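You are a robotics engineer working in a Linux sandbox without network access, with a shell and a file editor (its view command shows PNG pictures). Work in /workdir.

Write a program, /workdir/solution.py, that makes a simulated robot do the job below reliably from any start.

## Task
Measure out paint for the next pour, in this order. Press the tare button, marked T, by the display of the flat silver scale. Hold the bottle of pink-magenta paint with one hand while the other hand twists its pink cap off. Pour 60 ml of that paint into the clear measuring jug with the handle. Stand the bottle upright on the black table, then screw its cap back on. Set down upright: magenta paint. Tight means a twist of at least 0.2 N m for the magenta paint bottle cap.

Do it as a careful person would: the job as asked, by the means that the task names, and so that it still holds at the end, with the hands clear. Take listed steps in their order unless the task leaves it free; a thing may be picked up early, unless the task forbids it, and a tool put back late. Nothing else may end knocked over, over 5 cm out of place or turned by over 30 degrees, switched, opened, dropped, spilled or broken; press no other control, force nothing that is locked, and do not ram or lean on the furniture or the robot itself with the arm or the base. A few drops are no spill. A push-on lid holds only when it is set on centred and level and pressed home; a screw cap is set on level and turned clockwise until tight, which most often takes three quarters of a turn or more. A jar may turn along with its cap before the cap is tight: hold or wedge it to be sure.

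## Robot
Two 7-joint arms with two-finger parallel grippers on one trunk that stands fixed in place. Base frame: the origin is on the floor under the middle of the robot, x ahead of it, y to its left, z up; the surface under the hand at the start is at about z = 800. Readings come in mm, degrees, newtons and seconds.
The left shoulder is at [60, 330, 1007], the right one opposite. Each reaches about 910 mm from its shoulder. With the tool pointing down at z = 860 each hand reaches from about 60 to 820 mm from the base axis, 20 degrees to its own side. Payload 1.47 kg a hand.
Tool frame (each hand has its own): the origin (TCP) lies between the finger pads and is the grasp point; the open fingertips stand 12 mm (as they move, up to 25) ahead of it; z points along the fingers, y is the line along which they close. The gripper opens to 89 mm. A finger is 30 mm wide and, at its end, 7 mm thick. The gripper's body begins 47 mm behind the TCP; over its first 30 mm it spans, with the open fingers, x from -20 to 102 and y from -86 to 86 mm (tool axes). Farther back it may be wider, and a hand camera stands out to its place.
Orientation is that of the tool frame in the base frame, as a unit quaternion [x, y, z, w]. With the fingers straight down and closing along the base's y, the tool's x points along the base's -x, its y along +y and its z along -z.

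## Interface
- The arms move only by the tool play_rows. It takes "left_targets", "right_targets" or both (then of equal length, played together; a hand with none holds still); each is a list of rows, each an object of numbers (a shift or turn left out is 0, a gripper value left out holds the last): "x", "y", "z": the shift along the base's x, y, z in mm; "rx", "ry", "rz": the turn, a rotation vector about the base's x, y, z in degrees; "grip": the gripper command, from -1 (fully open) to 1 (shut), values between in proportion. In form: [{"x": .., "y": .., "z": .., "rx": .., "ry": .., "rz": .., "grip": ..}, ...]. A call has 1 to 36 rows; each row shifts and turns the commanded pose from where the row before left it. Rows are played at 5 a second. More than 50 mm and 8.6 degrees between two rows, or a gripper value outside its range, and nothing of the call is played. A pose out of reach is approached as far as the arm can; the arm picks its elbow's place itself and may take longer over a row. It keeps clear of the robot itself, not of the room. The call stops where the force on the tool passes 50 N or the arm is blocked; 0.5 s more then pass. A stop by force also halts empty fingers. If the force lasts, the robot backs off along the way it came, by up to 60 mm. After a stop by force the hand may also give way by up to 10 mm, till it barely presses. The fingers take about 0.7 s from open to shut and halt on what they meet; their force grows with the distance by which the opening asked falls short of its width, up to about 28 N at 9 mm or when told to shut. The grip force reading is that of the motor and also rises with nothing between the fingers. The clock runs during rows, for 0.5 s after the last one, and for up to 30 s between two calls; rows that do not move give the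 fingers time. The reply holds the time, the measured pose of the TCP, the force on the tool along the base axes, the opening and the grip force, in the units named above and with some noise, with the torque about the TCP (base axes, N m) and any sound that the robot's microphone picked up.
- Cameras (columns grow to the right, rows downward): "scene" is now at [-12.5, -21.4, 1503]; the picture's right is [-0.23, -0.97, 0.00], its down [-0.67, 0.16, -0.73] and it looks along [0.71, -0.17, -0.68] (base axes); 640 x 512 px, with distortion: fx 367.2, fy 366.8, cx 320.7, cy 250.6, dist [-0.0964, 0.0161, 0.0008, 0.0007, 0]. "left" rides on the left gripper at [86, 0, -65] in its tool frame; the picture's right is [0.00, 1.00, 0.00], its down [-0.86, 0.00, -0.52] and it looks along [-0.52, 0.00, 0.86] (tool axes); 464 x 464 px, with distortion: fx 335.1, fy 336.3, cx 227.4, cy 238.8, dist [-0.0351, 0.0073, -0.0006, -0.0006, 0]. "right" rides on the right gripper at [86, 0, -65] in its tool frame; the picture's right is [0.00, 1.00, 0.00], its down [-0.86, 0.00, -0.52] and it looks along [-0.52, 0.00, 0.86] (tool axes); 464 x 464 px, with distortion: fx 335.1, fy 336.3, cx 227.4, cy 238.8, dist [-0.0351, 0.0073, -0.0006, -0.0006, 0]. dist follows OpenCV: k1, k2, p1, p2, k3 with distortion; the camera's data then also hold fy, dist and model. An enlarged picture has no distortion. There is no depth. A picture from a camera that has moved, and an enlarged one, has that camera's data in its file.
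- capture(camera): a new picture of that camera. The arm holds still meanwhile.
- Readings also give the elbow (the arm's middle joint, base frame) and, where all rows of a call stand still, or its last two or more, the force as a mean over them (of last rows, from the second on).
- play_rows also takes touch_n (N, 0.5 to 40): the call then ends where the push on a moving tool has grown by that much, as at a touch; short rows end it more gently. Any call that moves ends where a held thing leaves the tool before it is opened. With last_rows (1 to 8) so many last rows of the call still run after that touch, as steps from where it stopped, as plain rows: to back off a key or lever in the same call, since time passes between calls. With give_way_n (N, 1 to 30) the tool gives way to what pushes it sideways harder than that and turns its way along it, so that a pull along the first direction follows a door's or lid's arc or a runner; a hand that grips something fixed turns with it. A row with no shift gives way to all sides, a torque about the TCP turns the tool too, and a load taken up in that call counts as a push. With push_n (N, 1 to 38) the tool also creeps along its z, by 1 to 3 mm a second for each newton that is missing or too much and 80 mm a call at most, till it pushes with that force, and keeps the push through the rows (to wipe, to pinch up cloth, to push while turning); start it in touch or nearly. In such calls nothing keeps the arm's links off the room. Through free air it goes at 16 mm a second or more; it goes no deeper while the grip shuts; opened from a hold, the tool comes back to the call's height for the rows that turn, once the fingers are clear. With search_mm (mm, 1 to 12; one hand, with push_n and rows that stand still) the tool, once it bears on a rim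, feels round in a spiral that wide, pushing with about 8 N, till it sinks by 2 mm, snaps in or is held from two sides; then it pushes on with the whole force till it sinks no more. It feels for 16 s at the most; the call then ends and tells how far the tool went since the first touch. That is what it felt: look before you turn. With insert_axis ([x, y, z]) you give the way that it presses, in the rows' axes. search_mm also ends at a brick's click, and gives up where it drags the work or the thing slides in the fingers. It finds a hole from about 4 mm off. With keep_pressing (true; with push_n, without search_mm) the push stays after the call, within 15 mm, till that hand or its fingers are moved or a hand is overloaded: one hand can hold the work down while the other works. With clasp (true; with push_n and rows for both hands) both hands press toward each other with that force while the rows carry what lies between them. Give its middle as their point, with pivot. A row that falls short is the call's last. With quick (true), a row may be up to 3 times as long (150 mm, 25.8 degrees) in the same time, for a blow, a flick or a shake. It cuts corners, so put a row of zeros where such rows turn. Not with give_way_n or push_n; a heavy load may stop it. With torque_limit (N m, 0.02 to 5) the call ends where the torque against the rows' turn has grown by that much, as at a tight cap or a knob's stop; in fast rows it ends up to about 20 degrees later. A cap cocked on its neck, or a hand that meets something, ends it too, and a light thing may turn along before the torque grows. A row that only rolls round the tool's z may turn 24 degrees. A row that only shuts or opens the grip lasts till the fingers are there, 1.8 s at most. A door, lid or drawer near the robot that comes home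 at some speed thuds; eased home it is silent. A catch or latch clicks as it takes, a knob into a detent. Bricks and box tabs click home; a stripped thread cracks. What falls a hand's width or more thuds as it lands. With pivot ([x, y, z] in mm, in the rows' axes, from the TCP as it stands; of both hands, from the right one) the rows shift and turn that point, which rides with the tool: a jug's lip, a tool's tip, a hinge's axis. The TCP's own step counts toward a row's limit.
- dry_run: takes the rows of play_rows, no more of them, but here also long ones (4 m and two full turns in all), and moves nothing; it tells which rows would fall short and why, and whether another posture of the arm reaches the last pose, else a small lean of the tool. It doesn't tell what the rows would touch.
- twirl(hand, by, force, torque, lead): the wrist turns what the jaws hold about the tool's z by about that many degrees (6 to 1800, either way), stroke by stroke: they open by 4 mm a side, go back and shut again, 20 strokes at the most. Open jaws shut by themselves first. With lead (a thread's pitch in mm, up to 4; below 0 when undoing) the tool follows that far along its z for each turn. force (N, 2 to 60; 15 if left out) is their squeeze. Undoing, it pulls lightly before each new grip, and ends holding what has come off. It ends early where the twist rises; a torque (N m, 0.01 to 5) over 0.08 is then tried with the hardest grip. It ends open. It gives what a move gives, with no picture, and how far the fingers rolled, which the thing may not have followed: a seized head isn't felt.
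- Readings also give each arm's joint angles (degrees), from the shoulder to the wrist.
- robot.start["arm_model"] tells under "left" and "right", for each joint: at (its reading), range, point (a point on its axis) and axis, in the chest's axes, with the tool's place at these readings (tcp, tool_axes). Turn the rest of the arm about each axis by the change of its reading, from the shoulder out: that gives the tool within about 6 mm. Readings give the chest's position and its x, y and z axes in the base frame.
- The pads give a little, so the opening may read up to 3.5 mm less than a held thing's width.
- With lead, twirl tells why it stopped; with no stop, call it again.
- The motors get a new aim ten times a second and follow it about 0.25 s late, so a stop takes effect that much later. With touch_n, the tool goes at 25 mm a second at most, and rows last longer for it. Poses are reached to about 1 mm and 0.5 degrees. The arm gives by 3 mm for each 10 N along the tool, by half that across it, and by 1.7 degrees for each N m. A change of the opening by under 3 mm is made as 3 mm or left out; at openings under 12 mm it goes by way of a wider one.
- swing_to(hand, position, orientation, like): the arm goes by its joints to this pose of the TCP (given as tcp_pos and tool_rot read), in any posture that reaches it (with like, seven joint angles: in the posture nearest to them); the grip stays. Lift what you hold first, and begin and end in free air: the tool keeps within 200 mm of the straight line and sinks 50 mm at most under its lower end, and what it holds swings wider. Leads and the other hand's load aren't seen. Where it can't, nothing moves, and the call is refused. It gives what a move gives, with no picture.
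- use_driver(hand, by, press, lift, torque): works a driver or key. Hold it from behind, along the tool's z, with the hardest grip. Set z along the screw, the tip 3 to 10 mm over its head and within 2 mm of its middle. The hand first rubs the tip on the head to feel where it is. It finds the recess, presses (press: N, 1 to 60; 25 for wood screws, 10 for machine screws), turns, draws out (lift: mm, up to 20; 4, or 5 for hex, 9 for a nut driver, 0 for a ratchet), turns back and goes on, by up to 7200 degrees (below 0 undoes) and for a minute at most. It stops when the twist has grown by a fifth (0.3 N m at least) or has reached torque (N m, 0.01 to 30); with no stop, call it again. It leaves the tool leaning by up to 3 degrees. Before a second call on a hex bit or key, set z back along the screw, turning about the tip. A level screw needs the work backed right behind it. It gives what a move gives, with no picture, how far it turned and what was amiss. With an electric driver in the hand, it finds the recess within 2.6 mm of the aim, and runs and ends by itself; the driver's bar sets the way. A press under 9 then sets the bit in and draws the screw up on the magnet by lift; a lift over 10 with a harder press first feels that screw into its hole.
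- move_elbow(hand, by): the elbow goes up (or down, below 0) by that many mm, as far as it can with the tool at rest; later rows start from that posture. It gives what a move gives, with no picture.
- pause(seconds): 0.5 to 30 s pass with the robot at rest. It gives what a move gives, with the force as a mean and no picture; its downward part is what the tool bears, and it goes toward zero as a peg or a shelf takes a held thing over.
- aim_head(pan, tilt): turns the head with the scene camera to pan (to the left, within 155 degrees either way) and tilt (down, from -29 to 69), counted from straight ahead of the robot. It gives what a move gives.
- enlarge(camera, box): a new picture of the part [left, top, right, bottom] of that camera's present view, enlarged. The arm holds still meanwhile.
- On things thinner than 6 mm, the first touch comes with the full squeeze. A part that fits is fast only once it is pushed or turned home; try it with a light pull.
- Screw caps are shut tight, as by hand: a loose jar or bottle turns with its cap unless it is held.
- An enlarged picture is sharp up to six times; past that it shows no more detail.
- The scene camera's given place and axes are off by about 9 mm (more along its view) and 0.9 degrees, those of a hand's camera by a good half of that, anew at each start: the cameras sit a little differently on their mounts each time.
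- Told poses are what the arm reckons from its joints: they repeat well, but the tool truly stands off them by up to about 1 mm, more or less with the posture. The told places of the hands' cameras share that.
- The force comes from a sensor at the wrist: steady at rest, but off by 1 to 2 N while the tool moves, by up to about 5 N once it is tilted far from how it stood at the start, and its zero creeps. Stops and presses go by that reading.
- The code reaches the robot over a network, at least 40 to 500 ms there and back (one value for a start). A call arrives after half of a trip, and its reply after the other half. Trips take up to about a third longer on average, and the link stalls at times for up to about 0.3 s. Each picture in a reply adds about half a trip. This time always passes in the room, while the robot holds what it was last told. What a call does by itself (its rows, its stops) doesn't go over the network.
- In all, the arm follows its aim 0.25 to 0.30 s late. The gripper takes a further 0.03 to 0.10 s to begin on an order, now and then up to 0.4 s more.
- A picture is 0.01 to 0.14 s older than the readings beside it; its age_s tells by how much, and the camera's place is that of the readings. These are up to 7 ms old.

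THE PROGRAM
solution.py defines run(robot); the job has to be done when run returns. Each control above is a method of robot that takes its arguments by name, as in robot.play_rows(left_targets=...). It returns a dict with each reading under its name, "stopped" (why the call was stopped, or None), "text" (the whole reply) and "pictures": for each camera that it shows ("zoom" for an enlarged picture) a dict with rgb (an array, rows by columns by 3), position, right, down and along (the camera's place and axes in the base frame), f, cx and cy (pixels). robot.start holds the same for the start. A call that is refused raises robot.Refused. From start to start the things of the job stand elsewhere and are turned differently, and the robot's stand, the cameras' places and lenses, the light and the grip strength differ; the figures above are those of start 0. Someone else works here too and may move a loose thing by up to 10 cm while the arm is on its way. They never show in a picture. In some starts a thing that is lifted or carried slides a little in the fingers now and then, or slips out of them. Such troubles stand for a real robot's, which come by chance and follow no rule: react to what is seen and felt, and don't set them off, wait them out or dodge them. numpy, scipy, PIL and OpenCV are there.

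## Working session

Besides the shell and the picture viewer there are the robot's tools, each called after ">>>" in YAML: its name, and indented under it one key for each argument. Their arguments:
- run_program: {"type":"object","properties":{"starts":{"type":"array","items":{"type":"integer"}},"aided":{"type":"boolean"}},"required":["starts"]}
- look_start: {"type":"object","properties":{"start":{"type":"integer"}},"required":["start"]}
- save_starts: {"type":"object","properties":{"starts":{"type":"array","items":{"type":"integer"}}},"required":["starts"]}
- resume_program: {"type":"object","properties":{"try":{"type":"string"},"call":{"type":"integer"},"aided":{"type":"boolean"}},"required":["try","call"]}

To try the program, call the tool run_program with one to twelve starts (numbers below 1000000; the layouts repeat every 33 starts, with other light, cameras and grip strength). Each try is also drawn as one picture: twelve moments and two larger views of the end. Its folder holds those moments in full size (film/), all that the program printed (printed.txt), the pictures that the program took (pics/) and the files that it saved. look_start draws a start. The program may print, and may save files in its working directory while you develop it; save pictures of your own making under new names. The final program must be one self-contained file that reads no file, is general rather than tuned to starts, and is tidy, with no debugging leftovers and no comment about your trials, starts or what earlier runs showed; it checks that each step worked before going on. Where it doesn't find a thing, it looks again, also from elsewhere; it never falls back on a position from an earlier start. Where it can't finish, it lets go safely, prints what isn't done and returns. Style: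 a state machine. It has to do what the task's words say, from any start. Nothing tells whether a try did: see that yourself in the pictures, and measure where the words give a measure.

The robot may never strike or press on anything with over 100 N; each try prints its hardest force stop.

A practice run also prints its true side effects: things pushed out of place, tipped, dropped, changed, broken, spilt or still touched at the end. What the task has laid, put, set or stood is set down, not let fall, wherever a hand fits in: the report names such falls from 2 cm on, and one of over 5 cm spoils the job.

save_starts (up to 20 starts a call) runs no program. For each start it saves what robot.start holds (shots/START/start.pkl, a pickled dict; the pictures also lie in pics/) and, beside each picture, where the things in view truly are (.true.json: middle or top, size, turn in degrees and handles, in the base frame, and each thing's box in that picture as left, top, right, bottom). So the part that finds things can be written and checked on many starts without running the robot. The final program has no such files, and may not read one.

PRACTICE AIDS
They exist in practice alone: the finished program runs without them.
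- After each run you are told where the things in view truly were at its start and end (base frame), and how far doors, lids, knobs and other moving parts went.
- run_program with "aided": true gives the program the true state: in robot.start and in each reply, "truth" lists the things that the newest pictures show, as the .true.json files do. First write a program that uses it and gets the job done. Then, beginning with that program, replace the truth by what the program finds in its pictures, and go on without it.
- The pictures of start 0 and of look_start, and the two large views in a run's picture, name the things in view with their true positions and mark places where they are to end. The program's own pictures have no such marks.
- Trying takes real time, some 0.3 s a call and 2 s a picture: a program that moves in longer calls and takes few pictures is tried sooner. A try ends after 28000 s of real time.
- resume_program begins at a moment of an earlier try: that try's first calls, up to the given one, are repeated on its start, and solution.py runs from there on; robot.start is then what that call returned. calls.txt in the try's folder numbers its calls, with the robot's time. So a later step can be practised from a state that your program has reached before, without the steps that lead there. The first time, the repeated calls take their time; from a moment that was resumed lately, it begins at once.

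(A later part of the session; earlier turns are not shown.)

```bash
cd /workdir && wc -l src/*.py && cat src/a_head.py && cat dev/build.sh
```

```text
  106 src/a_head.py
  250 src/b_vision.py
  146 src/c_motion.py
  523 src/d_job.py
 1025 total
"""Tare the scale, uncap the magenta paint, pour 60 ml into the jug, stand the bottle and recap it.

The right hand presses the button, holds the bottle and pours; the left hand works the cap.
The amount is read off the scale's display. Lengths are in mm and angles in degrees.
"""
from collections import Counter

import cv2
import numpy as np
from scipy.optimize import least_squares
from scipy.spatial.transform import Rotation

# The job. A millilitre of the paint weighs a gram.
TARGET_G = 60
TIGHT_NM = 0.4

# Sizes of the things; heights count from the floor.
TABLE_Z = 800.0
PLATE_Z = TABLE_Z + 18
BUTTON_Z = PLATE_Z + 3
BUTTON_R = 9.0
DISPLAY_FROM_BUTTON = 55.0
JUG_FOOT_R, JUG_RIM_R, JUG_RIM_Z = 47.5, 58.5, PLATE_Z + 145
BOTTLE_D, BOTTLE_H = 52.0, 135.0
FOOT_R, NECK_R = 25.0, 15.0
CAP_R, CAP_H = 19.0, 15.0
CAP_TOP_Z = TABLE_Z + 138
THREAD_PITCH = 3.0

# How the hands work.
FREE_Z = TABLE_Z + 320          # a hand at this height clears all that stands near
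TOP_GRIP = 11.0                 # the TCP's height over the top of a thing taken from above
BODY_GRIP_Z = TABLE_Z + 58
OPEN = 89.0
CAP_OPENING = 58.0              # keeps the left fingers clear of the right hand's camera
SIDE_YAW, POUR_YAW = 100.0, 95.0
CAP_YAWS = (SIDE_YAW - 90, SIDE_YAW - 45, SIDE_YAW)
CAP_EDGE_PX_PER_MM = 8.0         # in the picture of the hand that holds the bottle
SIDE_POSTURE = [19, 0, 0, 140, 95, 85, -140]
PARKED = {"left": ((330, 300, 1200), 30, [30, -34, -13, 107, -8, 106, -133]),
          "right": ((300, -520, 1130), -20, [60, -65, -39, 119, -39, 115, -135])}
HEAD_AIMS = ((-25, 50), (5, 52), (-50, 48), (30, 52))

# Pouring.
LIP = np.array([BOTTLE_H - 58, NECK_R, 2])      # in the right tool's frame
POUR_Z = JUG_RIM_Z + 77         # keeps the lower finger's knuckle above the rim
MOST_TILT = 115.0
FLOW_SURPLUS_G = 4.0            # the display reads this much high while paint runs
STOP_LAG_S = 1.2                # paint keeps coming this long after the picture that ends the pour

# The characters of the display, side by side.
GLYPH_NAMES = "0123456789g"
GLYPH_ART = """
..+###+.. ..+###... ..+####.. ..+####.. ....+##+. .#######. ..+###+.. ######### ..#####.. ..+###+.. ..###+.##
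.#######. .+####... .#######. .#######. ....###+. .#######. .+######. ######### .#######. .#######. .########
.##+.+##. ######... +##+.+##+ +##+.+##+ ...+###+. +##...... .###.+##+ ......### +##...##+ +##+.+##. +##...###
+##...##+ #+.###... ###...### +#+...##+ ...####+. +##...... +##...... ......##. ###...##+ ###...##+ ###...+##
###...### ...###... ......### ......##+ ..+#+##+. +##...... ###...... .....##+. +##...##+ ##+...### ##+...+##
##+...+## ...###... .....+##+ .....+##. ..##.##+. +######+. ##++###.. ....+##.. .##++###. ###...### ##+...+##
##+...+## ...###... .....###. ...####.. .+#..##+. +#######. ########. ....##+.. ..#####.. ###...### ###...+##
##+...+## ...###... ...+###.. ...####+. .##..##+. +#+...### ###+..### ...+##... .###+###. .######## ###...###
##+...+## ...###... ..+###... ......##+ ##...##+. ......### ###...+## ...###... ###...### ..###++## .########
###...### ...###... ..###.... ......+## ######### ......+## ###...+## ...##+... ##+...### ......### .+###++##
+##...##+ ...###... .###..... ##+...+## ######### ##+...### +##...+## ..+##.... ##+...### .++...##+ ......+##
.##+.+##. ...###... ###+..... ###+.+### .....##+. ###..+##+ .##+.+##+ ..###.... ###...### +##+.###. +##...###
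.######+. ######### ######### .#######. .....##+. .#######. .+######. ..###.... .#######. .######+. .#######.
..+###+.. ######### ######### ..#####.. .....##+. ..####+.. ..+###+.. ..##+.... ..####+.. ..####+.. ..#####..
"""
GLYPHS = np.array([[[".+#".index(c) / 2 for c in cell] for cell in line.split()]
                   for line in GLYPH_ART.split("\n") if line]).transpose(1, 0, 2)


# ---------------------------------------------------------------- geometry

def heading(yaw):
    """The level unit vector that points yaw degrees to the left of straight ahead."""
    return np.array([np.cos(np.radians(yaw)), np.sin(np.radians(yaw)), 0.0])


def bearing(vector):
    """The yaw of a vector."""
    return float(np.degrees(np.arctan2(vector[1], vector[0])))


def turn(axis, degrees):
    return Rotation.from_euler(axis, degrees, degrees=True).as_matrix()


def from_above(yaw=0.0, lean=0.0):
    """Tool axes with the fingers down; at yaw 0 the hand's camera is on the robot's side."""
    return turn("z", yaw) @ turn("y", -lean) @ np.diag([-1.0, 1.0, -1.0])


def from_side(yaw, tilt=0.0):
    """Tool axes with the fingers level and the camera on top, rolled by tilt to pour."""
    up, along = np.array([0.0, 0.0, 1.0]), heading(yaw)
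    return np.column_stack([up, np.cross(along, up), along]) @ turn("z", tilt)


def at_height(point, z):
    return np.array([point[0], point[1], z], float)


def level_distance(a, b):
    return float(np.hypot(a[0] - b[0], a[1] - b[1]))

#!/bin/bash
cd /workdir; cat src/a_head.py src/b_vision.py src/c_motion.py src/d_job.py > dev/clean.py
if [ "$1" = clean ]; then cp dev/clean.py solution.py; else cat dev/clean.py dev/wrap.py $2 > solution.py; fi
python3 -c "import ast;ast.parse(open('solution.py').read())" && wc -l solution.py
```

```bash
cd /workdir && cat src/b_vision.py
```

```text
# ---------------------------------------------------------------- vision

class View:
    """A picture together with the camera that took it."""

    def __init__(self, picture):
        self.rgb = np.asarray(picture["rgb"])[..., :3].astype(np.float32)
        self.origin = np.array(picture["position"], float)
        self.axes = np.array([picture["right"], picture["down"], picture["along"]], float)
        self.focal = np.array([picture["f"], picture.get("fy", picture["f"])], float)
        self.middle = np.array([picture["cx"], picture["cy"]], float)
        self.dist = picture.get("dist")
        self.size = np.array(self.rgb.shape[1::-1], float)

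    def pixel(self, points):
        local = (np.asarray(points, float) - self.origin) @ self.axes.T
        depth = np.maximum(local[..., 2], 1e-3)
        x, y = np.clip(local[..., 0] / depth, -2, 2), np.clip(local[..., 1] / depth, -2, 2)
        if self.dist is not None:
            k1, k2, p1, p2, k3 = self.dist
            r2 = x * x + y * y
            gain = 1 + r2 * (k1 + r2 * (k2 + r2 * k3))
            x, y = (x * gain + 2 * p1 * x * y + p2 * (r2 + 2 * x * x),
                    y * gain + p1 * (r2 + 2 * y * y) + 2 * p2 * x * y)
        return np.stack([x, y], -1) * self.focal + self.middle

    def sample(self, image, points, border=cv2.BORDER_CONSTANT):
        """The values of a picture-sized image at a two-way grid of points in the room."""
        uv = self.pixel(points).astype(np.float32)
        return cv2.remap(image, uv[..., 0], uv[..., 1], cv2.INTER_LINEAR, borderMode=border)

    def box_round(self, point, reach):
        """The box to enlarge so that it shows reach mm to every side of the point."""
        depth = (np.asarray(point) - self.origin) @ self.axes[2]
        half = np.minimum(reach * self.focal[0] / depth * self.size / self.size[1], self.size / 2)
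        centre = np.clip(self.pixel(point), half, self.size - half)
        return [float(v) for v in np.r_[centre - half, centre + half]]


class Plan:
    """A picture redrawn as seen from straight above a level plane; up in it is along yaw."""

    def __init__(self, view, centre, width, depth, scale, yaw=0.0):
        self.centre, self.scale = np.array(centre, float), scale
        self.steps = -np.array([heading(yaw + 90), heading(yaw)]) / scale
        columns, rows = int(width * scale), int(depth * scale)
        self.middle = np.array([columns - 1, rows - 1]) / 2
        grid = np.stack(np.meshgrid(np.arange(columns), np.arange(rows)), -1)
        self.rgb = view.sample(view.rgb, self.point(grid))
        self.grey = self.rgb.mean(2)

    def point(self, pixel):
        return self.centre + (np.asarray(pixel, float) - self.middle) @ self.steps


def peaks(score, count, apart):
    """The highest places of a score image as (score, column, row), best first."""
    score, found = score.astype(np.float32), []
    for _ in range(count):
        _, best, _, place = cv2.minMaxLoc(score)
        found.append((best, *place))
        cv2.circle(score, place, int(apart), -1e9, -1)
    return found


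def likeness(plan, pattern, anchor, mask=None):
    """For each pixel of the plan, how well the pattern fits with its anchor (column, row) there."""
    score = cv2.matchTemplate(plan.grey, pattern.astype(np.float32), cv2.TM_CCOEFF_NORMED, mask=mask)
    margins = [(anchor[1], pattern.shape[0] - 1 - anchor[1]), (anchor[0], pattern.shape[1] - 1 - anchor[0])]
    return np.pad(np.where(abs(score) <= 1, score, 0), margins)


def scale_candidates(view):
    """Places (button, yaw) that look like the scale on the dark table, best first."""
    sketch = np.full((250, 190), 0.1, np.float32)
    sketch[10:230, 20:180] = 0.6
    sketch[194:218, 70:130] = 0.9
    sketch[199:213, 80:120] = 0.55
    cv2.circle(sketch, (155, 206), int(BUTTON_R), 0.25, -1)
    sketch = cv2.GaussianBlur(cv2.resize(sketch, None, fx=0.5, fy=0.5, interpolation=cv2.INTER_AREA), (0, 0), 1)
    found = []
    for yaw in range(-30, 31, 5):
        plan = Plan(view, (500, -200, PLATE_Z), 1300, 900, 0.5, yaw)
        whole = cv2.dilate(likeness(plan, sketch, (77, 103)), np.ones((7, 7), np.uint8))
        front = likeness(plan, sketch[93:112, 24:86], (53, 10))
        found += [(score, plan.point((u, v)), yaw) for score, u, v in peaks(whole + front, 3, 40)]
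    distinct = []
    for score, button, yaw in sorted(found, key=lambda item: -item[0]):
        if all(level_distance(button, other) > 40 for other, _ in distinct):
            distinct.append((button, yaw))
    return distinct[:3]


def find_button(view, guess, reach):
    """The middle of the dark round button on the bright plate, or None."""
    px, half = 3, 14
    plan = Plan(view, at_height(guess, BUTTON_Z - 0.5), 2 * (reach + half), 2 * (reach + half), px)
    radius = np.hypot(*np.mgrid[-half * px:half * px + 1, -half * px:half * px + 1]) / px
    without_letter = ((radius > 6) & (radius < half)).astype(np.float32)
    score = likeness(plan, radius > BUTTON_R + 0.5, (half * px, half * px), without_letter)
    best, u, v = peaks(score, 1, 1)[0]
    return at_height(plan.point((u, v)), BUTTON_Z) if best > 0.65 else None


def read_display(view, button, yaw):
    """The grams on the display to the left of the button, or None unless all of it is legible."""
    px = 5
    centre = at_height(button, PLATE_Z) + DISPLAY_FROM_BUTTON * heading(yaw + 90)
    plan = Plan(view, centre, 72, 34, px, yaw)
    grey = cv2.GaussianBlur(plan.grey, (0, 0), 1)
    dark, light = np.percentile(grey[8 * px:26 * px, 12 * px:60 * px], [3, 80])
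    if light - dark < 25:
        return None
    ink = (grey < dark + 0.42 * (light - dark)).astype(np.uint8)
    _, labels, stats, _ = cv2.connectedComponentsWithStats(ink, connectivity=4)
    text, edges = "", []
    for label in 1 + np.argsort(stats[1:, 0]):
        left, top, width, height, area = stats[label]
        inside = left > 0 and top > 0 and left + width < ink.shape[1] and top + height < ink.shape[0]
        if not inside or area < 6 * px * px:
            continue
        edges += [left, left + width]
        if height < 5 * px and not text:
            text = "-"
            continue
        if not 11 * px < height < 20 * px:
            return None
        shape = (labels[top:top + height, left:left + width] == label).astype(np.float32)
        for part in np.array_split(shape, max(1, round(width / height / 0.74)), axis=1):
            cell = cv2.resize(part, (9, 14), interpolation=cv2.INTER_AREA)
            likeness = [np.corrcoef(cell.ravel(), glyph.ravel())[0, 1] for glyph in GLYPHS]
            if not max(likeness) > 0.7:
                return None
            text += GLYPH_NAMES[int(np.argmax(likeness))]
    if not (text.endswith("g") and text[:-1].lstrip("-").isdigit()):
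        return None
    centred = abs((min(edges) + max(edges)) / 2 - plan.middle[0]) < 3.5 * px
    return int(text[:-1]) if centred else None


def find_jug(view, guess, reach):
    """The middle of the clear jug's rim, from the outline of its rim, foot and sides, or None."""
    grey = cv2.GaussianBlur(view.rgb.mean(2), (0, 0), 1.0)
    slopes = [cv2.Sobel(grey, cv2.CV_32F, *order) / 8 for order in ((1, 0), (0, 1))]
    guess, top = at_height(guess, PLATE_Z + 1), np.array([0, 0, JUG_RIM_Z - PLATE_Z - 1])
    towards = bearing(view.origin - guess)
    outline = [np.array([JUG_RIM_R * heading(a) + top for a in np.linspace(0, 360, 91)]),
               np.array([JUG_FOOT_R * heading(a) for a in np.linspace(0, 360, 46)])]
    for side in (heading(towards - 85), heading(towards + 85)):
        outline.append(np.linspace(JUG_FOOT_R * side, JUG_RIM_R * side + top, 21))
    points = np.vstack([line[:-1] for line in outline])
    along = np.vstack([np.diff(view.pixel(guess + line), axis=0) for line in outline])
    along /= np.linalg.norm(along, axis=1, keepdims=True)
    steps = np.arange(-reach, reach + 1, 2.0)
    feet = guess + np.stack(np.meshgrid(steps, steps, [0.0]), -1).reshape(-1, 1, 3)
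    scores = []
    for size in (0.94, 0.96, 0.98, 1.0, 1.02, 1.04, 1.06):
        du, dv = np.moveaxis(view.sample(np.dstack(slopes), feet + size * points), -1, 0)
        across = abs(du * along[:, 1] - dv * along[:, 0])
        lengthwise = abs(du * along[:, 0] + dv * along[:, 1])
        scores.append(np.clip(across - 2 * lengthwise, 0, 2).mean(1))
    score = np.max(scores, axis=0)
    best = int(np.argmax(score))
    elsewhere = np.linalg.norm(feet[:, 0] - feet[best], axis=1) > 20
    return at_height(feet[best, 0], JUG_RIM_Z) if score[best] > 1.15 * score[elsewhere].max() else None


def pinkness(rgb):
    """About 0.6 on the cap, 0.3 on the paint and 0 on all that is not magenta."""
    red, green, blue = rgb[..., 0], rgb[..., 1], rgb[..., 2]
    chroma = np.minimum.reduce([red - green, 2.5 * (blue - green), 3 * (red - blue) + 130])
    return np.clip(chroma / np.maximum(red, 110), 0, 1)


def find_cap(view, centre, reach):
    """The middle of the cap's top at the height of centre, or None.

    What is under the top shows on the camera's side of it, so only the far rim is fitted.
    """
    plan = Plan(view, centre, 2 * (reach + CAP_R), 2 * (reach + CAP_R), 1)
    pink = pinkness(view.rgb)
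    covered = cv2.blur((pinkness(plan.rgb) > 0.15).astype(np.float32), (25, 25))
    count, labels = cv2.connectedComponents((covered > 0.7).astype(np.uint8))
    radii = np.arange(0.5 * CAP_R, 1.5 * CAP_R, 0.2)
    best, best_fit = None, 0.65
    for label in range(1, count):
        inner = plan.point(np.argwhere(labels == label)[:, ::-1])
        away = bearing(inner.mean(0) - view.origin)
        depth = inner @ heading(away)
        middle = inner[depth > depth.max() - 8].mean(0) - (CAP_R - 12) * heading(away)
        spokes = np.array([heading(away + a) for a in np.linspace(-85, 85, 35)])
        for _ in range(3):
            profile = view.sample(pink, middle + spokes[:, None] * radii[:, None])
            fall = -np.gradient(cv2.GaussianBlur(profile, (15, 1), 3), axis=1)
            rim = (middle + spokes * radii[fall.argmax(1), None])[:, :2]
            circle = least_squares(lambda c: np.linalg.norm(rim - c[:2], axis=1) - c[2],
                                   [*middle[:2], CAP_R], loss="cauchy", f_scale=0.5,
                                   bounds=([-np.inf, -np.inf, 0.9 * CAP_R], [np.inf, np.inf, 1.1 * CAP_R]))
            middle = at_height(circle.x, centre[2])
        grain = np.linalg.norm(middle - view.origin) / view.focal[0]
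        fit = np.mean(abs(circle.fun) < 0.7 + 0.6 * grain)
        if fit > best_fit:
            best, best_fit = middle, fit
    return best


def cap_is_at(view, place, within):
    top = find_cap(view, place, 60)
    return top is not None and level_distance(top, place) < within


def best_rim(view, image, middles, spokes, radius, most):
    """Of the circles round these middles, the one across which the image falls best, and by how much."""
    inside, outside = (view.sample(image, middles[:, None] + r * spokes, cv2.BORDER_REPLICATE)
                       for r in (radius - 1, radius + 1))
    score = np.clip(inside - outside, -most, most).mean(1)
    return middles[np.argmax(score)], score.max()


def find_foot(view, guess, reach):
    """The middle of the standing bottle's foot, from its near rim against the dark table, or None."""
    brightness = np.log(cv2.GaussianBlur(view.rgb.mean(2), (0, 0), 1.0) + 10)
    foot = at_height(guess, TABLE_Z + 1)
    for span, step in ((reach, 1.5), (5, 0.25)):
        spokes = np.array([heading(bearing(view.origin - foot) + a) for a in np.linspace(-65, 65, 41)])
        shifts = np.mgrid[-span:span:step, -span:span:step, :1].reshape(3, -1).T
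        foot, contrast = best_rim(view, brightness, foot + shifts, spokes, FOOT_R, 1.5)
    column = view.sample(pinkness(view.rgb), foot + np.mgrid[:1, :1, :90].T[:, 0])
    return foot if contrast > 0.4 and np.sum(column > 0.15) > 10 else None


def find_paint(view, tcp, axes):
    """For the hand that holds the bottle upright: the middle of the paint's surface in the tool's frame."""
    pink = cv2.GaussianBlur(pinkness(view.rgb), (0, 0), 1.5)
    spokes = np.array([(0, np.sin(a), np.cos(a)) for a in np.radians(np.linspace(-100, 100, 41))])
    middles = np.mgrid[-60:45:1.5, -9:9:1.0, -14:18:1.5].reshape(3, -1).T
    middle, _ = best_rim(view, pink, tcp + middles @ axes.T, spokes @ axes.T, BOTTLE_D / 2, 0.1)
    return (middle - tcp) @ axes


def cap_lower_edge(view):
    """For the hand that holds the bottle: the picture row where the cap ends, or the last row.

    The cap is the topmost pink thing that is wider than a run of paint on the bottle.
    """
    pink = (pinkness(cv2.GaussianBlur(view.rgb, (0, 0), 1.0)) > 0.35).astype(np.float32)
    wide = cv2.blur(pink, (int(0.47 * view.focal[0]), 1)).max(1) > 0.9
    ends = np.flatnonzero(~wide & (np.cumsum(wide) > 15))
    return int(ends[0]) if len(ends) else len(wide)
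```

```bash
cd /workdir && cat src/c_motion.py
```

```text
# ---------------------------------------------------------------- the robot

class Setback(Exception):
    """A step did not work; the job goes on from the given state, or ends if there is none."""

    def __init__(self, reason, state=None):
        super().__init__(reason)
        self.state = state


class Link:
    """Passes calls to the robot and keeps its latest readings."""

    def __init__(self, robot):
        self.robot = robot
        self.readings = dict(robot.start)

    def call(self, name, **arguments):
        reply = getattr(self.robot, name)(**arguments)
        self.readings.update(reply)
        return reply

    def look(self, camera):
        return View(self.call("capture", camera=camera)["pictures"][camera])

    def enlarge(self, camera, box):
        return View(self.call("enlarge", camera=camera, box=box)["pictures"]["zoom"])


class Hand:
    """One arm with its gripper and camera."""

    def __init__(self, link, name):
        self.link, self.name = link, name

    def reading(self, what):
        return self.link.readings[f"{self.name}_{what}"]

    @property
    def position(self):
        return np.array(self.reading("tcp_pos"), float)

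    @property
    def axes(self):
        return Rotation.from_quat(self.reading("tool_rot")).as_matrix()

    def look(self):
        return self.link.look(self.name)

    def holds_something(self):
        return self.reading("grasp_force") > 5 and self.reading("gripper_width") > 10

    def holds(self, width):
        return self.holds_something() and -4.5 < self.reading("gripper_width") - width < 4

    def play(self, rows, **options):
        """Plays the rows; gives the reason if they were stopped, else None."""
        for first in range(0, len(rows), 36):
            reply = self.link.call("play_rows", **{f"{self.name}_targets": rows[first:first + 36]}, **options)
            if reply["stopped"]:
                return reply["stopped"]
        return None

    def move(self, position, axes=None, step=40.0, turn_step=8.0, **options):
        """Goes straight to the pose, by at most step mm and turn_step degrees a row."""
        shift, spin = np.asarray(position, float) - self.position, np.zeros(3)
        if axes is not None:
            spin = Rotation.from_matrix(axes @ self.axes.T).as_rotvec(degrees=True)
        count = int(np.ceil(max(np.linalg.norm(shift) / step, np.linalg.norm(spin) / turn_step, 1)))
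        row = dict(zip(("x", "y", "z", "rx", "ry", "rz"), (np.r_[shift, spin] / count).tolist()))
        return self.play([row] * count, **options)

    def move_exactly(self, position, axes=None):
        for _ in range(4):
            self.move(position, axes, step=20)
            if np.linalg.norm(self.position - position) < 0.5:
                break

    def go_to_height(self, z, step=30.0):
        return self.move(at_height(self.position, z), step=step)

    def feel_towards(self, position, force):
        """Goes slowly towards the position; tells whether something stopped it on the way."""
        return self.move(position, step=3, touch_n=force) is not None

    def face(self, yaw):
        """With the fingers down, rolls to this yaw the way round that leaves the wrist most play."""
        now = bearing(-self.axes[:, 0])
        wrist, sense = self.reading("joint angles")[6], 1 if self.name == "left" else -1
        roll = min(((yaw - now) % 360, (yaw - now) % 360 - 360), key=lambda r: abs(wrist + sense * r))
        if abs(roll) > 0.5:
            count = int(np.ceil(abs(roll) / 15))
            self.play([dict(zip(("rx", "ry", "rz"), (-self.axes[:, 2] * roll / count).tolist()))] * count)

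    def open(self, width=OPEN):
        self.play([{"grip": 1 - 2 * width / OPEN}])

    def shut(self):
        self.play([{"grip": 1.0}])

    def swing(self, position, axes, posture):
        """Goes through free air to the pose, in the posture nearest to the given joint angles."""
        try:
            self.link.call("swing_to", hand=self.name, position=[float(v) for v in position],
                           orientation=Rotation.from_matrix(axes).as_quat().tolist(), like=posture)
        except self.link.robot.Refused:
            self.move(position, axes)
        if np.linalg.norm(self.position - position) > 20:
            raise Setback(f"the {self.name} arm can't reach its place")

    def twirl(self, by, torque):
        """Turns the cap along its thread; gives the reason for stopping and the degrees rolled."""
        reply = self.link.call("twirl", hand=self.name, by=by, lead=float(np.copysign(THREAD_PITCH, by)),
                               force=40, torque=torque)
        return reply["stopped"] or "", abs(float(reply.get("fingers rolled", 0)))

    def locate(self, find, guess, yaws, height=72.0):
        """The place of a thing, from pictures taken above it at several yaws, or None.

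        The camera's mounting error turns with the hand and the thing does not, which tells them apart.
        """
        guess = np.array(guess, float)
        for _ in range(4):
            self.move(guess + (0, 0, height))
            terms, seen = [], []
            for yaw in yaws:
                self.face(yaw)
                point = find(self.look(), guess, 110)
                if point is None:
                    continue
                if level_distance(point, guess) > 30:
                    guess, seen = point, None
                    break
                terms.append(np.hstack([np.eye(2), self.axes[:2, :2]]))
                seen.append(point[:2])
            if seen is None:
                continue
            if len(seen) < 2:
                return None
            terms, seen = np.vstack(terms), np.hstack(seen)
            solution = np.linalg.lstsq(terms, seen, rcond=None)[0]
            if abs(terms @ solution - seen).max() < 1.5 and np.hypot(*solution[2:]) < 28:
                return at_height(solution, guess[2])
        return None
```

```bash
cd /workdir && cat src/d_job.py
```

```text
# ---------------------------------------------------------------- the job

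class Job:
    """The state machine. Each state does one step, checks it and gives the next state's name."""

    STEPS = ("press the tare button", "twist the cap off", "pour the paint",
             "stand the bottle on the table", "screw the cap back on")
    MOST_VISITS = 6

    def __init__(self, robot):
        self.link = Link(robot)
        self.left, self.right = Hand(self.link, "left"), Hand(self.link, "right")
        self.done = set()
        self.visits = Counter()
        self.head = None                # pan and tilt at which the scale was found
        self.scene = None               # the scene camera's view at that aim
        self.seen_button = None         # the button's place as that camera has it
        self.button = None              # its true place
        self.scale_yaw = 0.0
        self.jug = None                 # the middle of the jug's rim
        self.bottle = None              # where the cap on the bottle was last seen
        self.bench = None               # where the bottle stands while both hands work on it
        self.neck_offset = None         # from there to the bottle's axis as the left arm has it
        self.foot_offset = None         # from there to its foot as the right hand's camera has it
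        self.slide = 0.0                # how far the bottle has slid down in the fingers
        self.cap = None                 # where the loose cap was last seen
        self.cap_edge = None            # the tight cap's lower edge in the right hand's picture
        self.poured = False

    @property
    def neck(self):
        return self.bench + self.neck_offset

    def run(self):
        state = "prepare"
        while state != "finished":
            self.visits[state] += 1
            try:
                if self.visits[state] > self.MOST_VISITS:
                    raise Setback("it was tried too often")
                state = getattr(self, state)()
            except (Setback, self.link.robot.Refused) as trouble:
                print(f"{state.replace('_', ' ')}: {trouble}")
                state = getattr(trouble, "state", None)
                if state is None:
                    self.let_go()
                    break
        missing = [step for step in self.STEPS if step not in self.done]
        print("Not done: " + "; ".join(missing) if missing else "The job is done.")

    # ------------------------------------------------------------ shared moves and looks

    def park(self, hand):
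        position, yaw, posture = PARKED[hand.name]
        if hand.position[2] < FREE_Z - 5:
            hand.go_to_height(FREE_Z)
        hand.swing(position, from_above(yaw), posture)

    def survey(self, find):
        """Turns the head from aim to aim until find makes something of its picture."""
        for aim in HEAD_AIMS:
            self.link.call("aim_head", pan=aim[0], tilt=aim[1])
            found = find(self.link.look("scene"))
            if found is not None:
                return found, aim
        return None, None

    def watch_scale(self):
        self.link.call("aim_head", pan=self.head[0], tilt=self.head[1])

    def weigh(self):
        """The grams on the display as the scene camera sees them, or None."""
        box = self.scene.box_round(self.seen_button + 35 * heading(self.scale_yaw + 90), 75)
        return read_display(self.link.enlarge("scene", box), self.seen_button, self.scale_yaw)

    def weigh_at_rest(self):
        readings = []
        for _ in range(10):
            self.link.call("pause", seconds=1.5)
            readings.append(self.weigh())
            if readings[-3:] == readings[-1:] * 3:
                break
        return readings[-1]

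    def plate(self, button):
        """The middle of the scale's plate, given the place of its button."""
        return button + 86 * heading(self.scale_yaw) + 55 * heading(self.scale_yaw + 90)

    def look_for_jug(self):
        plate = self.plate(self.seen_button)
        rim = find_jug(self.link.enlarge("scene", self.scene.box_round(plate + (0, 0, 70), 170)), plate, 70)
        return None if rim is None else rim + self.button - self.seen_button

    def side_pose(self, back=0.0):
        """The right hand's pose round the bottle at the bench, or so far behind it."""
        return at_height(self.bench, BODY_GRIP_Z) - (2 + back) * heading(SIDE_YAW), from_side(SIDE_YAW)

    def come_behind_bottle(self):
        """Brings the right hand, turned level, to a place behind and above the bottle."""
        behind, axes = self.side_pose(back=60)
        self.right.go_to_height(FREE_Z)
        self.right.swing(at_height(behind, FREE_Z), axes, SIDE_POSTURE)
        self.right.move(at_height(behind, CAP_TOP_Z + 55), axes)

    def close_on_bottle(self):
        """From behind the bottle, takes it round its body; tells whether the hand holds it."""
        position, axes = self.side_pose()
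        if self.right.feel_towards(position, 3):
            return False
        self.right.move_exactly(position, axes)
        self.right.shut()
        return self.right.holds(BOTTLE_D)

    def take_cap(self, hand, top, opening):
        """From above, takes the cap whose top is at the given place; tells whether the hand holds it."""
        start, grip = hand.position, top + (0, 0, TOP_GRIP)
        hand.open(opening)
        hand.move(at_height(top, start[2]))
        if (not hand.feel_towards(top + (0, 0, 45), 3) and cap_is_at(hand.look(), top, 20)
                and not hand.feel_towards(grip, 3)):
            hand.move_exactly(grip)
            hand.shut()
            if hand.holds(2 * CAP_R):
                return True
            hand.open(opening)
        hand.go_to_height(start[2])
        return False

    def cap_sits(self, highest):
        """Whether the right hand sees the cap on the neck, at most so much higher than when it was tight."""
        rise = (self.cap_edge - cap_lower_edge(self.right.look())) / CAP_EDGE_PX_PER_MM
        return np.mean((rise > -2) & (rise < highest)) > 0.4

    def let_go(self):
        """Sets down whatever is held and takes the hands away."""
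        for release in (self.release_cap, self.release_bottle):
            try:
                release()
            except (Setback, self.link.robot.Refused) as trouble:
                print(f"letting go: {trouble}")

    def release_cap(self):
        if self.left.holds(2 * CAP_R) and self.left.position[2] > CAP_TOP_Z + 30:
            self.lay_cap_down()
        self.left.open(CAP_OPENING)
        self.left.go_to_height(max(FREE_Z, self.left.position[2]))

    def release_bottle(self):
        hand = self.right
        if abs(hand.axes[2, 2]) < 0.5 and hand.position[2] < FREE_Z - 5:
            self.stand_bottle()
        hand.open()
        hand.go_to_height(max(FREE_Z, hand.position[2]))

    # ------------------------------------------------------------ states: the scale

    def prepare(self):
        self.park(self.left)
        self.park(self.right)
        return "find_scale"

    def find_scale(self):
        def legible_scale(view):
            for guess, yaw in scale_candidates(view):
                close = self.link.enlarge("scene", view.box_round(guess + 35 * heading(yaw + 90), 75))
                button = find_button(close, guess, 20)
                if button is not None and read_display(close, button, yaw) is not None:
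                    return view, button, yaw
            return None

        found, self.head = self.survey(legible_scale)
        if found is None:
            raise Setback("the scale isn't in sight", "prepare")
        self.scene, self.seen_button, self.scale_yaw = found
        return "tare"

    def tare(self):
        hand = self.right
        hand.move(at_height(self.seen_button, FREE_Z))
        self.button = hand.locate(lambda view, guess, _: find_button(view, guess, 60), self.seen_button,
                                  (-90, -45, 0), height=JUG_RIM_Z + 60 - BUTTON_Z)
        if self.button is None:
            raise Setback("the hand's camera doesn't find the button", "prepare")
        self.bench = self.button + (-26, 510, CAP_TOP_Z - BUTTON_Z)

        # The hand leans away from the jug and presses with the edge of its shut fingertips.
        axes = from_above(self.scale_yaw + 4, lean=12)
        on_button = self.button - axes @ (11, 0, 25)
        clear = on_button - 200 * axes[:, 2]
        hand.shut()
        hand.move(clear, axes)
        hand.move(on_button - 15 * axes[:, 2], axes, step=25)
        hand.move(on_button - (0, 0, 8), step=1.5, touch_n=min(9 * self.visits["tare"], 40))
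        hand.move(on_button - 15 * axes[:, 2])
        hand.move(clear)
        hand.open()
        self.park(hand)

        grams = self.weigh_at_rest()
        if grams is None:
            view = hand.look()
            button = find_button(view, self.button, 30)
            if button is not None:
                box = view.box_round(button + 35 * heading(self.scale_yaw + 90), 75)
                grams = read_display(self.link.enlarge("right", box), button, self.scale_yaw)
        if grams != 0:
            raise Setback(f"the display reads {grams}", "find_scale")
        self.done.add("press the tare button")
        return "find_jug"

    def find_jug(self):
        self.jug = self.look_for_jug()
        if self.jug is None:
            self.right.move(at_height(self.button, FREE_Z))
            self.jug = find_jug(self.right.look(), self.plate(self.button), 70)
            self.park(self.right)
        if self.jug is None:
            raise Setback("the jug isn't seen on the scale", "find_jug")
        return "find_bottle"

    # ------------------------------------------------------------ states: opening the bottle

    def find_bottle(self):
        self.bottle, _ = self.survey(lambda view: find_cap(view, (450, -50, CAP_TOP_Z), 400))
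        if self.bottle is None:
            self.park(self.left)
            self.park(self.right)
            raise Setback("the bottle isn't in sight", "find_bottle")
        return "fetch_bottle"

    def fetch_bottle(self):
        """Carries the bottle by its cap, low over the table, to the bench."""
        hand = self.right
        hand.move(at_height(self.bottle, FREE_Z))
        top = hand.locate(find_cap, self.bottle, (SIDE_YAW - 180, SIDE_YAW - 135, SIDE_YAW - 90))
        if top is None:
            self.park(hand)
            raise Setback("the bottle isn't where it was seen", "find_bottle")
        self.bottle = top
        if not self.take_cap(hand, top, OPEN):
            raise Setback("the cap wasn't between the fingers", "fetch_bottle")

        z, route = CAP_TOP_Z + TOP_GRIP + 12, [self.bench]
        if level_distance(top, self.bench) > 40:
            lane = np.clip(top[1], self.button[1] + 190, self.bench[1] - 70)
            route = [(top[0], lane), (self.bench[0], lane), self.bench]
        hand.go_to_height(z, step=6)
        for point in route:
            if hand.holds(2 * CAP_R):
                hand.move(at_height(point, z), step=20)
        if hand.holds(2 * CAP_R):
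            hand.move_exactly(at_height(self.bench, z))
            hand.feel_towards(at_height(self.bench, z - 30), 3)
        arrived = hand.holds(2 * CAP_R)
        hand.open()
        hand.go_to_height(CAP_TOP_Z + 72)
        self.bottle = at_height(hand.position, CAP_TOP_Z)
        if not arrived:
            raise Setback("the bottle slipped from the fingers", "fetch_bottle")
        return "hold_bottle"

    def hold_bottle(self):
        hand = self.right
        behind, axes = self.side_pose(back=60)
        self.come_behind_bottle()
        if cap_is_at(hand.look(), self.bench, 22) and not hand.feel_towards(behind, 5):
            hand.move_exactly(behind, axes)
            foot = find_foot(hand.look(), self.bench, 30)
            if foot is not None and self.close_on_bottle():
                self.foot_offset = foot - self.bench
                self.cap_edge = cap_lower_edge(hand.look())
                return "uncap"
        self.release_bottle()
        self.park(hand)
        raise Setback("the bottle isn't at its place", "find_bottle")

    def uncap(self):
        hand = self.left
        hand.move(at_height(self.bench, FREE_Z))
        top = hand.locate(find_cap, self.bench, CAP_YAWS)
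        if top is None or level_distance(top, self.bench) > 8:
            self.park(hand)
            self.release_bottle()
            self.park(self.right)
            raise Setback("the bottle isn't in the middle of the grip", "find_bottle")
        self.neck_offset = top - self.bench
        if not self.take_cap(hand, self.neck, CAP_OPENING):
            raise Setback("the cap wasn't between the fingers", "uncap")
        return "unscrew"

    def unscrew(self):
        hand = self.left
        why, _ = hand.twirl(-720, 1.5)
        if "come off" not in why or hand.feel_towards(hand.position + (0, 0, 25), 6) and hand.holds(2 * CAP_R):
            hand.open(CAP_OPENING)
            hand.move_exactly(self.neck + (0, 0, TOP_GRIP))
            raise Setback("the cap is still on", "unscrew")
        return "lay_cap_down"

    def lay_cap_down(self):
        hand = self.left
        self.cap = at_height(self.bench + (-30, 200, 0), TABLE_Z + CAP_H)
        for goal in (at_height(self.cap, hand.position[2]), self.cap + (0, 0, TOP_GRIP + 25)):
            if hand.holds(2 * CAP_R):
                hand.move(goal, step=25)
        if hand.holds(2 * CAP_R):
            hand.feel_towards(self.cap, 3)
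        else:
            print("lay cap down: the cap slipped from the fingers")
        hand.open(CAP_OPENING)
        hand.go_to_height(FREE_Z)
        if not self.right.holds(BOTTLE_D):
            return "regrip_bottle"
        if self.cap_sits(16):
            raise Setback("the cap is still on the neck", "uncap")
        self.done.add("twist the cap off")
        return "pick_cap_up" if self.poured else "carry_to_jug"

    # ------------------------------------------------------------ states: pouring

    def tip(self, tilt):
        """Rolls the bottle to this tilt. From 45 degrees on its lip is over the middle of the jug."""
        axes = from_side(POUR_YAW, tilt)
        short = np.interp(tilt, (0, 45), (110, 5)) * heading(POUR_YAW - 90) + 6 * heading(POUR_YAW)
        lip = axes @ (LIP - (self.slide, 0, 0))
        self.right.move(at_height(self.jug - short - lip, POUR_Z), axes, step=25, turn_step=6)
        if not self.right.holds(BOTTLE_D):
            raise Setback("the bottle slipped in the fingers", "stand_bottle")

    def paint_in_hand(self):
        return find_paint(self.right.look(), self.right.position, self.right.axes)

    def check_slide(self, seat):
        """Notes a small slide of the upright bottle since the paint was seen at seat; a large one is a setback."""
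        shift = seat - self.paint_in_hand()
        if np.linalg.norm(shift) > 18 or not self.right.holds(BOTTLE_D):
            raise Setback("the bottle slid in the fingers", "stand_bottle")
        self.slide = max(0.0, shift[0])

    def carry_to_jug(self):
        self.watch_scale()
        seat = self.paint_in_hand()
        self.right.go_to_height(POUR_Z, step=20)
        self.check_slide(seat)
        self.tip(0)
        jug = self.look_for_jug()
        if jug is not None:
            self.jug = jug
        self.check_slide(seat)
        return "pour"

    def pour(self):
        self.tip(25)
        self.tip(45)
        tilt = 50.0
        grams = self.weigh_at_rest()
        for _ in range(6):
            if grams is None or not -2 <= grams < TARGET_G - 2 or tilt >= MOST_TILT:
                break
            tilt = self.run_paint(grams, tilt)
            self.tip(tilt - 15)
            grams = self.weigh_at_rest()
            tilt -= 2
        self.poured = True
        print("The display can't be read." if grams is None else f"The scale shows {grams} g of paint.")
        if grams is not None and abs(grams - TARGET_G) <= 5:
            self.done.add("pour the paint")
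        for tilt in (45, 25, 0):
            self.tip(tilt)
        return "stand_bottle"

    def run_paint(self, before, tilt):
        """Steers the flow by the tilt, ever slower, until the amount is nearly reached or the flow breaks off."""
        times, weights = [], []
        for _ in range(120):
            self.tip(tilt)
            grams = self.weigh()
            if grams is None or weights and grams < weights[-1] - 1:
                break
            times.append(self.link.readings["t"])
            weights.append(grams)
            missing = TARGET_G + FLOW_SURPLUS_G - grams
            if grams <= before or len(weights) < 2:
                step = np.clip((TARGET_G - before) / 30, 0.4, 2.0)
            else:
                back = min(len(times), 3 if missing < 20 else 2)
                rate = max(0.0, (grams - weights[-back]) / (times[-1] - times[-back]))
                if missing <= rate * (STOP_LAG_S + (times[-1] - times[-2]) / 2):
                    break
                step = np.clip(np.sqrt(np.clip(missing / 5, 1.1, 5)) - np.sqrt(rate), -2, 1.5)
            if tilt >= MOST_TILT and weights[-6:] == [grams] * 6:
                break
            tilt = min(tilt + float(step), MOST_TILT)
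        return tilt

    def stand_bottle(self):
        """Sets the bottle down at the bench, however low it hangs by now, and backs away from it."""
        hand = self.right
        position, axes = self.side_pose()
        if hand.holds_something() and hand.position[2] > BODY_GRIP_Z + 5:
            hand.move(hand.position, from_side(POUR_YAW))
            hand.move(at_height(position, hand.position[2]), axes, step=25)
            hand.go_to_height(min(hand.position[2], CAP_TOP_Z), step=20)
            hand.feel_towards(position - (0, 0, 20), 3)
        hand.open()
        hand.move(at_height(self.side_pose(back=60)[0], hand.position[2]), axes, step=15)
        return "regrip_bottle"

    def regrip_bottle(self):
        """Holds the standing bottle just as at first, so that its neck is at a known place."""
        hand = self.right
        if hand.position[2] > FREE_Z - 5:
            self.come_behind_bottle()
        if hand.feel_towards(self.side_pose(back=60)[0], 5):
            hand.go_to_height(FREE_Z)
            raise Setback("something is in the hand's way", "regrip_bottle")
        for _ in range(5):
            hand.move_exactly(*self.side_pose(back=60))
            foot = find_foot(hand.look(), self.bench, 70)
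            if foot is None or level_distance(foot - self.foot_offset, self.bench) > 20:
                hand.move(self.side_pose(back=110)[0] + (0, 0, 30), step=20)
                foot = find_foot(hand.look(), self.bench, 120)
            if foot is None:
                raise Setback("the bottle isn't in sight", "regrip_bottle")
            before, self.bench = self.bench, foot - self.foot_offset
            if level_distance(before, self.bench) < 2:
                break
        if not self.close_on_bottle():
            self.stand_bottle()
            raise Setback("the bottle wasn't between the fingers", "regrip_bottle")
        if not self.poured:
            return "carry_to_jug"
        self.done.add("stand the bottle on the table")
        return "pick_cap_up"

    # ------------------------------------------------------------ states: closing the bottle

    def pick_cap_up(self):
        hand = self.left
        hand.move(at_height(self.cap, max(hand.position[2], CAP_TOP_Z + 72)))
        top = hand.locate(find_cap, self.cap, CAP_YAWS, height=CAP_TOP_Z + 10 - self.cap[2])
        if top is None:
            raise Setback("the cap isn't where it was seen last", "look_for_cap")
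        self.cap = top
        if level_distance(top, self.bench) < 160:
            hand.face(bearing(self.bench - top))        # turns the hand's camera away from the bottle
        if not self.take_cap(hand, top + (0, 0, 1), CAP_OPENING):
            raise Setback("the cap wasn't between the fingers", "look_for_cap")
        hand.go_to_height(CAP_TOP_Z + TOP_GRIP + CAP_H + 20, step=25)
        if not hand.holds(2 * CAP_R):
            hand.open(CAP_OPENING)
            raise Setback("the cap slipped from the fingers", "pick_cap_up")
        return "set_cap_on" if self.right.holds(BOTTLE_D) else "lay_cap_down"

    def look_for_cap(self):
        """Takes both hands out of the way, as the cap may lie under one of them."""
        self.park(self.left)
        self.release_bottle()
        self.park(self.right)
        top, _ = self.survey(lambda view: find_cap(view, self.cap, 400))
        if top is None:
            raise Setback("the cap isn't in sight", "look_for_cap")
        self.cap = top
        return "pick_cap_up"

    def set_cap_on(self):
        """Lowers the cap onto the rim and feels round until it sinks over the neck."""
        hand = self.left
        above = self.neck + (0, 0, TOP_GRIP + CAP_H + 20)
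        hand.face(SIDE_YAW)
        hand.move(above, from_above(SIDE_YAW), step=25)
        if not hand.holds(2 * CAP_R):
            hand.open(CAP_OPENING)
            raise Setback("the cap slipped from the fingers", "pick_cap_up")
        hand.move_exactly(above)
        hand.move(self.neck + (0, 0, TOP_GRIP), step=1.5, touch_n=4)
        hand.play([{}] * 3, push_n=8, search_mm=4 + self.visits["set_cap_on"])
        if not self.cap_sits(6.5):
            hand.move(above, step=10)
            raise Setback("the cap didn't sink over the neck", "lay_cap_down")
        return "screw_cap_on"

    def screw_cap_on(self):
        hand = self.left
        why, _ = hand.twirl(720, TIGHT_NM)
        if "torque" in why:
            return "check_cap"
        hand.open(CAP_OPENING)
        hand.move_exactly(self.neck + (0, 0, TOP_GRIP))
        if self.cap_sits(16):
            raise Setback("the cap isn't tight yet", "screw_cap_on")
        hand.go_to_height(CAP_TOP_Z + 72)
        raise Setback("the cap isn't on the neck", "look_for_cap")

    def check_cap(self):
        """Gripped afresh, the cap must not turn any further, and it has to sit as low as at first."""
        hand = self.left
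        hand.open(CAP_OPENING)
        hand.move_exactly(self.neck + (0, 0, TOP_GRIP))
        why, rolled = hand.twirl(180, TIGHT_NM)
        if "torque" not in why or rolled > 60:
            raise Setback("the cap still turns", "screw_cap_on")
        hand.open(CAP_OPENING)
        if self.cap_sits(2):
            self.done.add("screw the cap back on")
        elif self.visits["check_cap"] < 3:
            raise Setback("the cap is tight but not fully down", "unscrew")
        return "withdraw"

    def withdraw(self):
        hand = self.right
        self.park(self.left)
        self.stand_bottle()
        hand.go_to_height(CAP_TOP_Z + 55)
        if not cap_is_at(hand.look(), self.bench, 22):
            self.done.discard("stand the bottle on the table")
        hand.go_to_height(FREE_Z)
        return "finished"


def run(robot):
    Job(robot).run()
```

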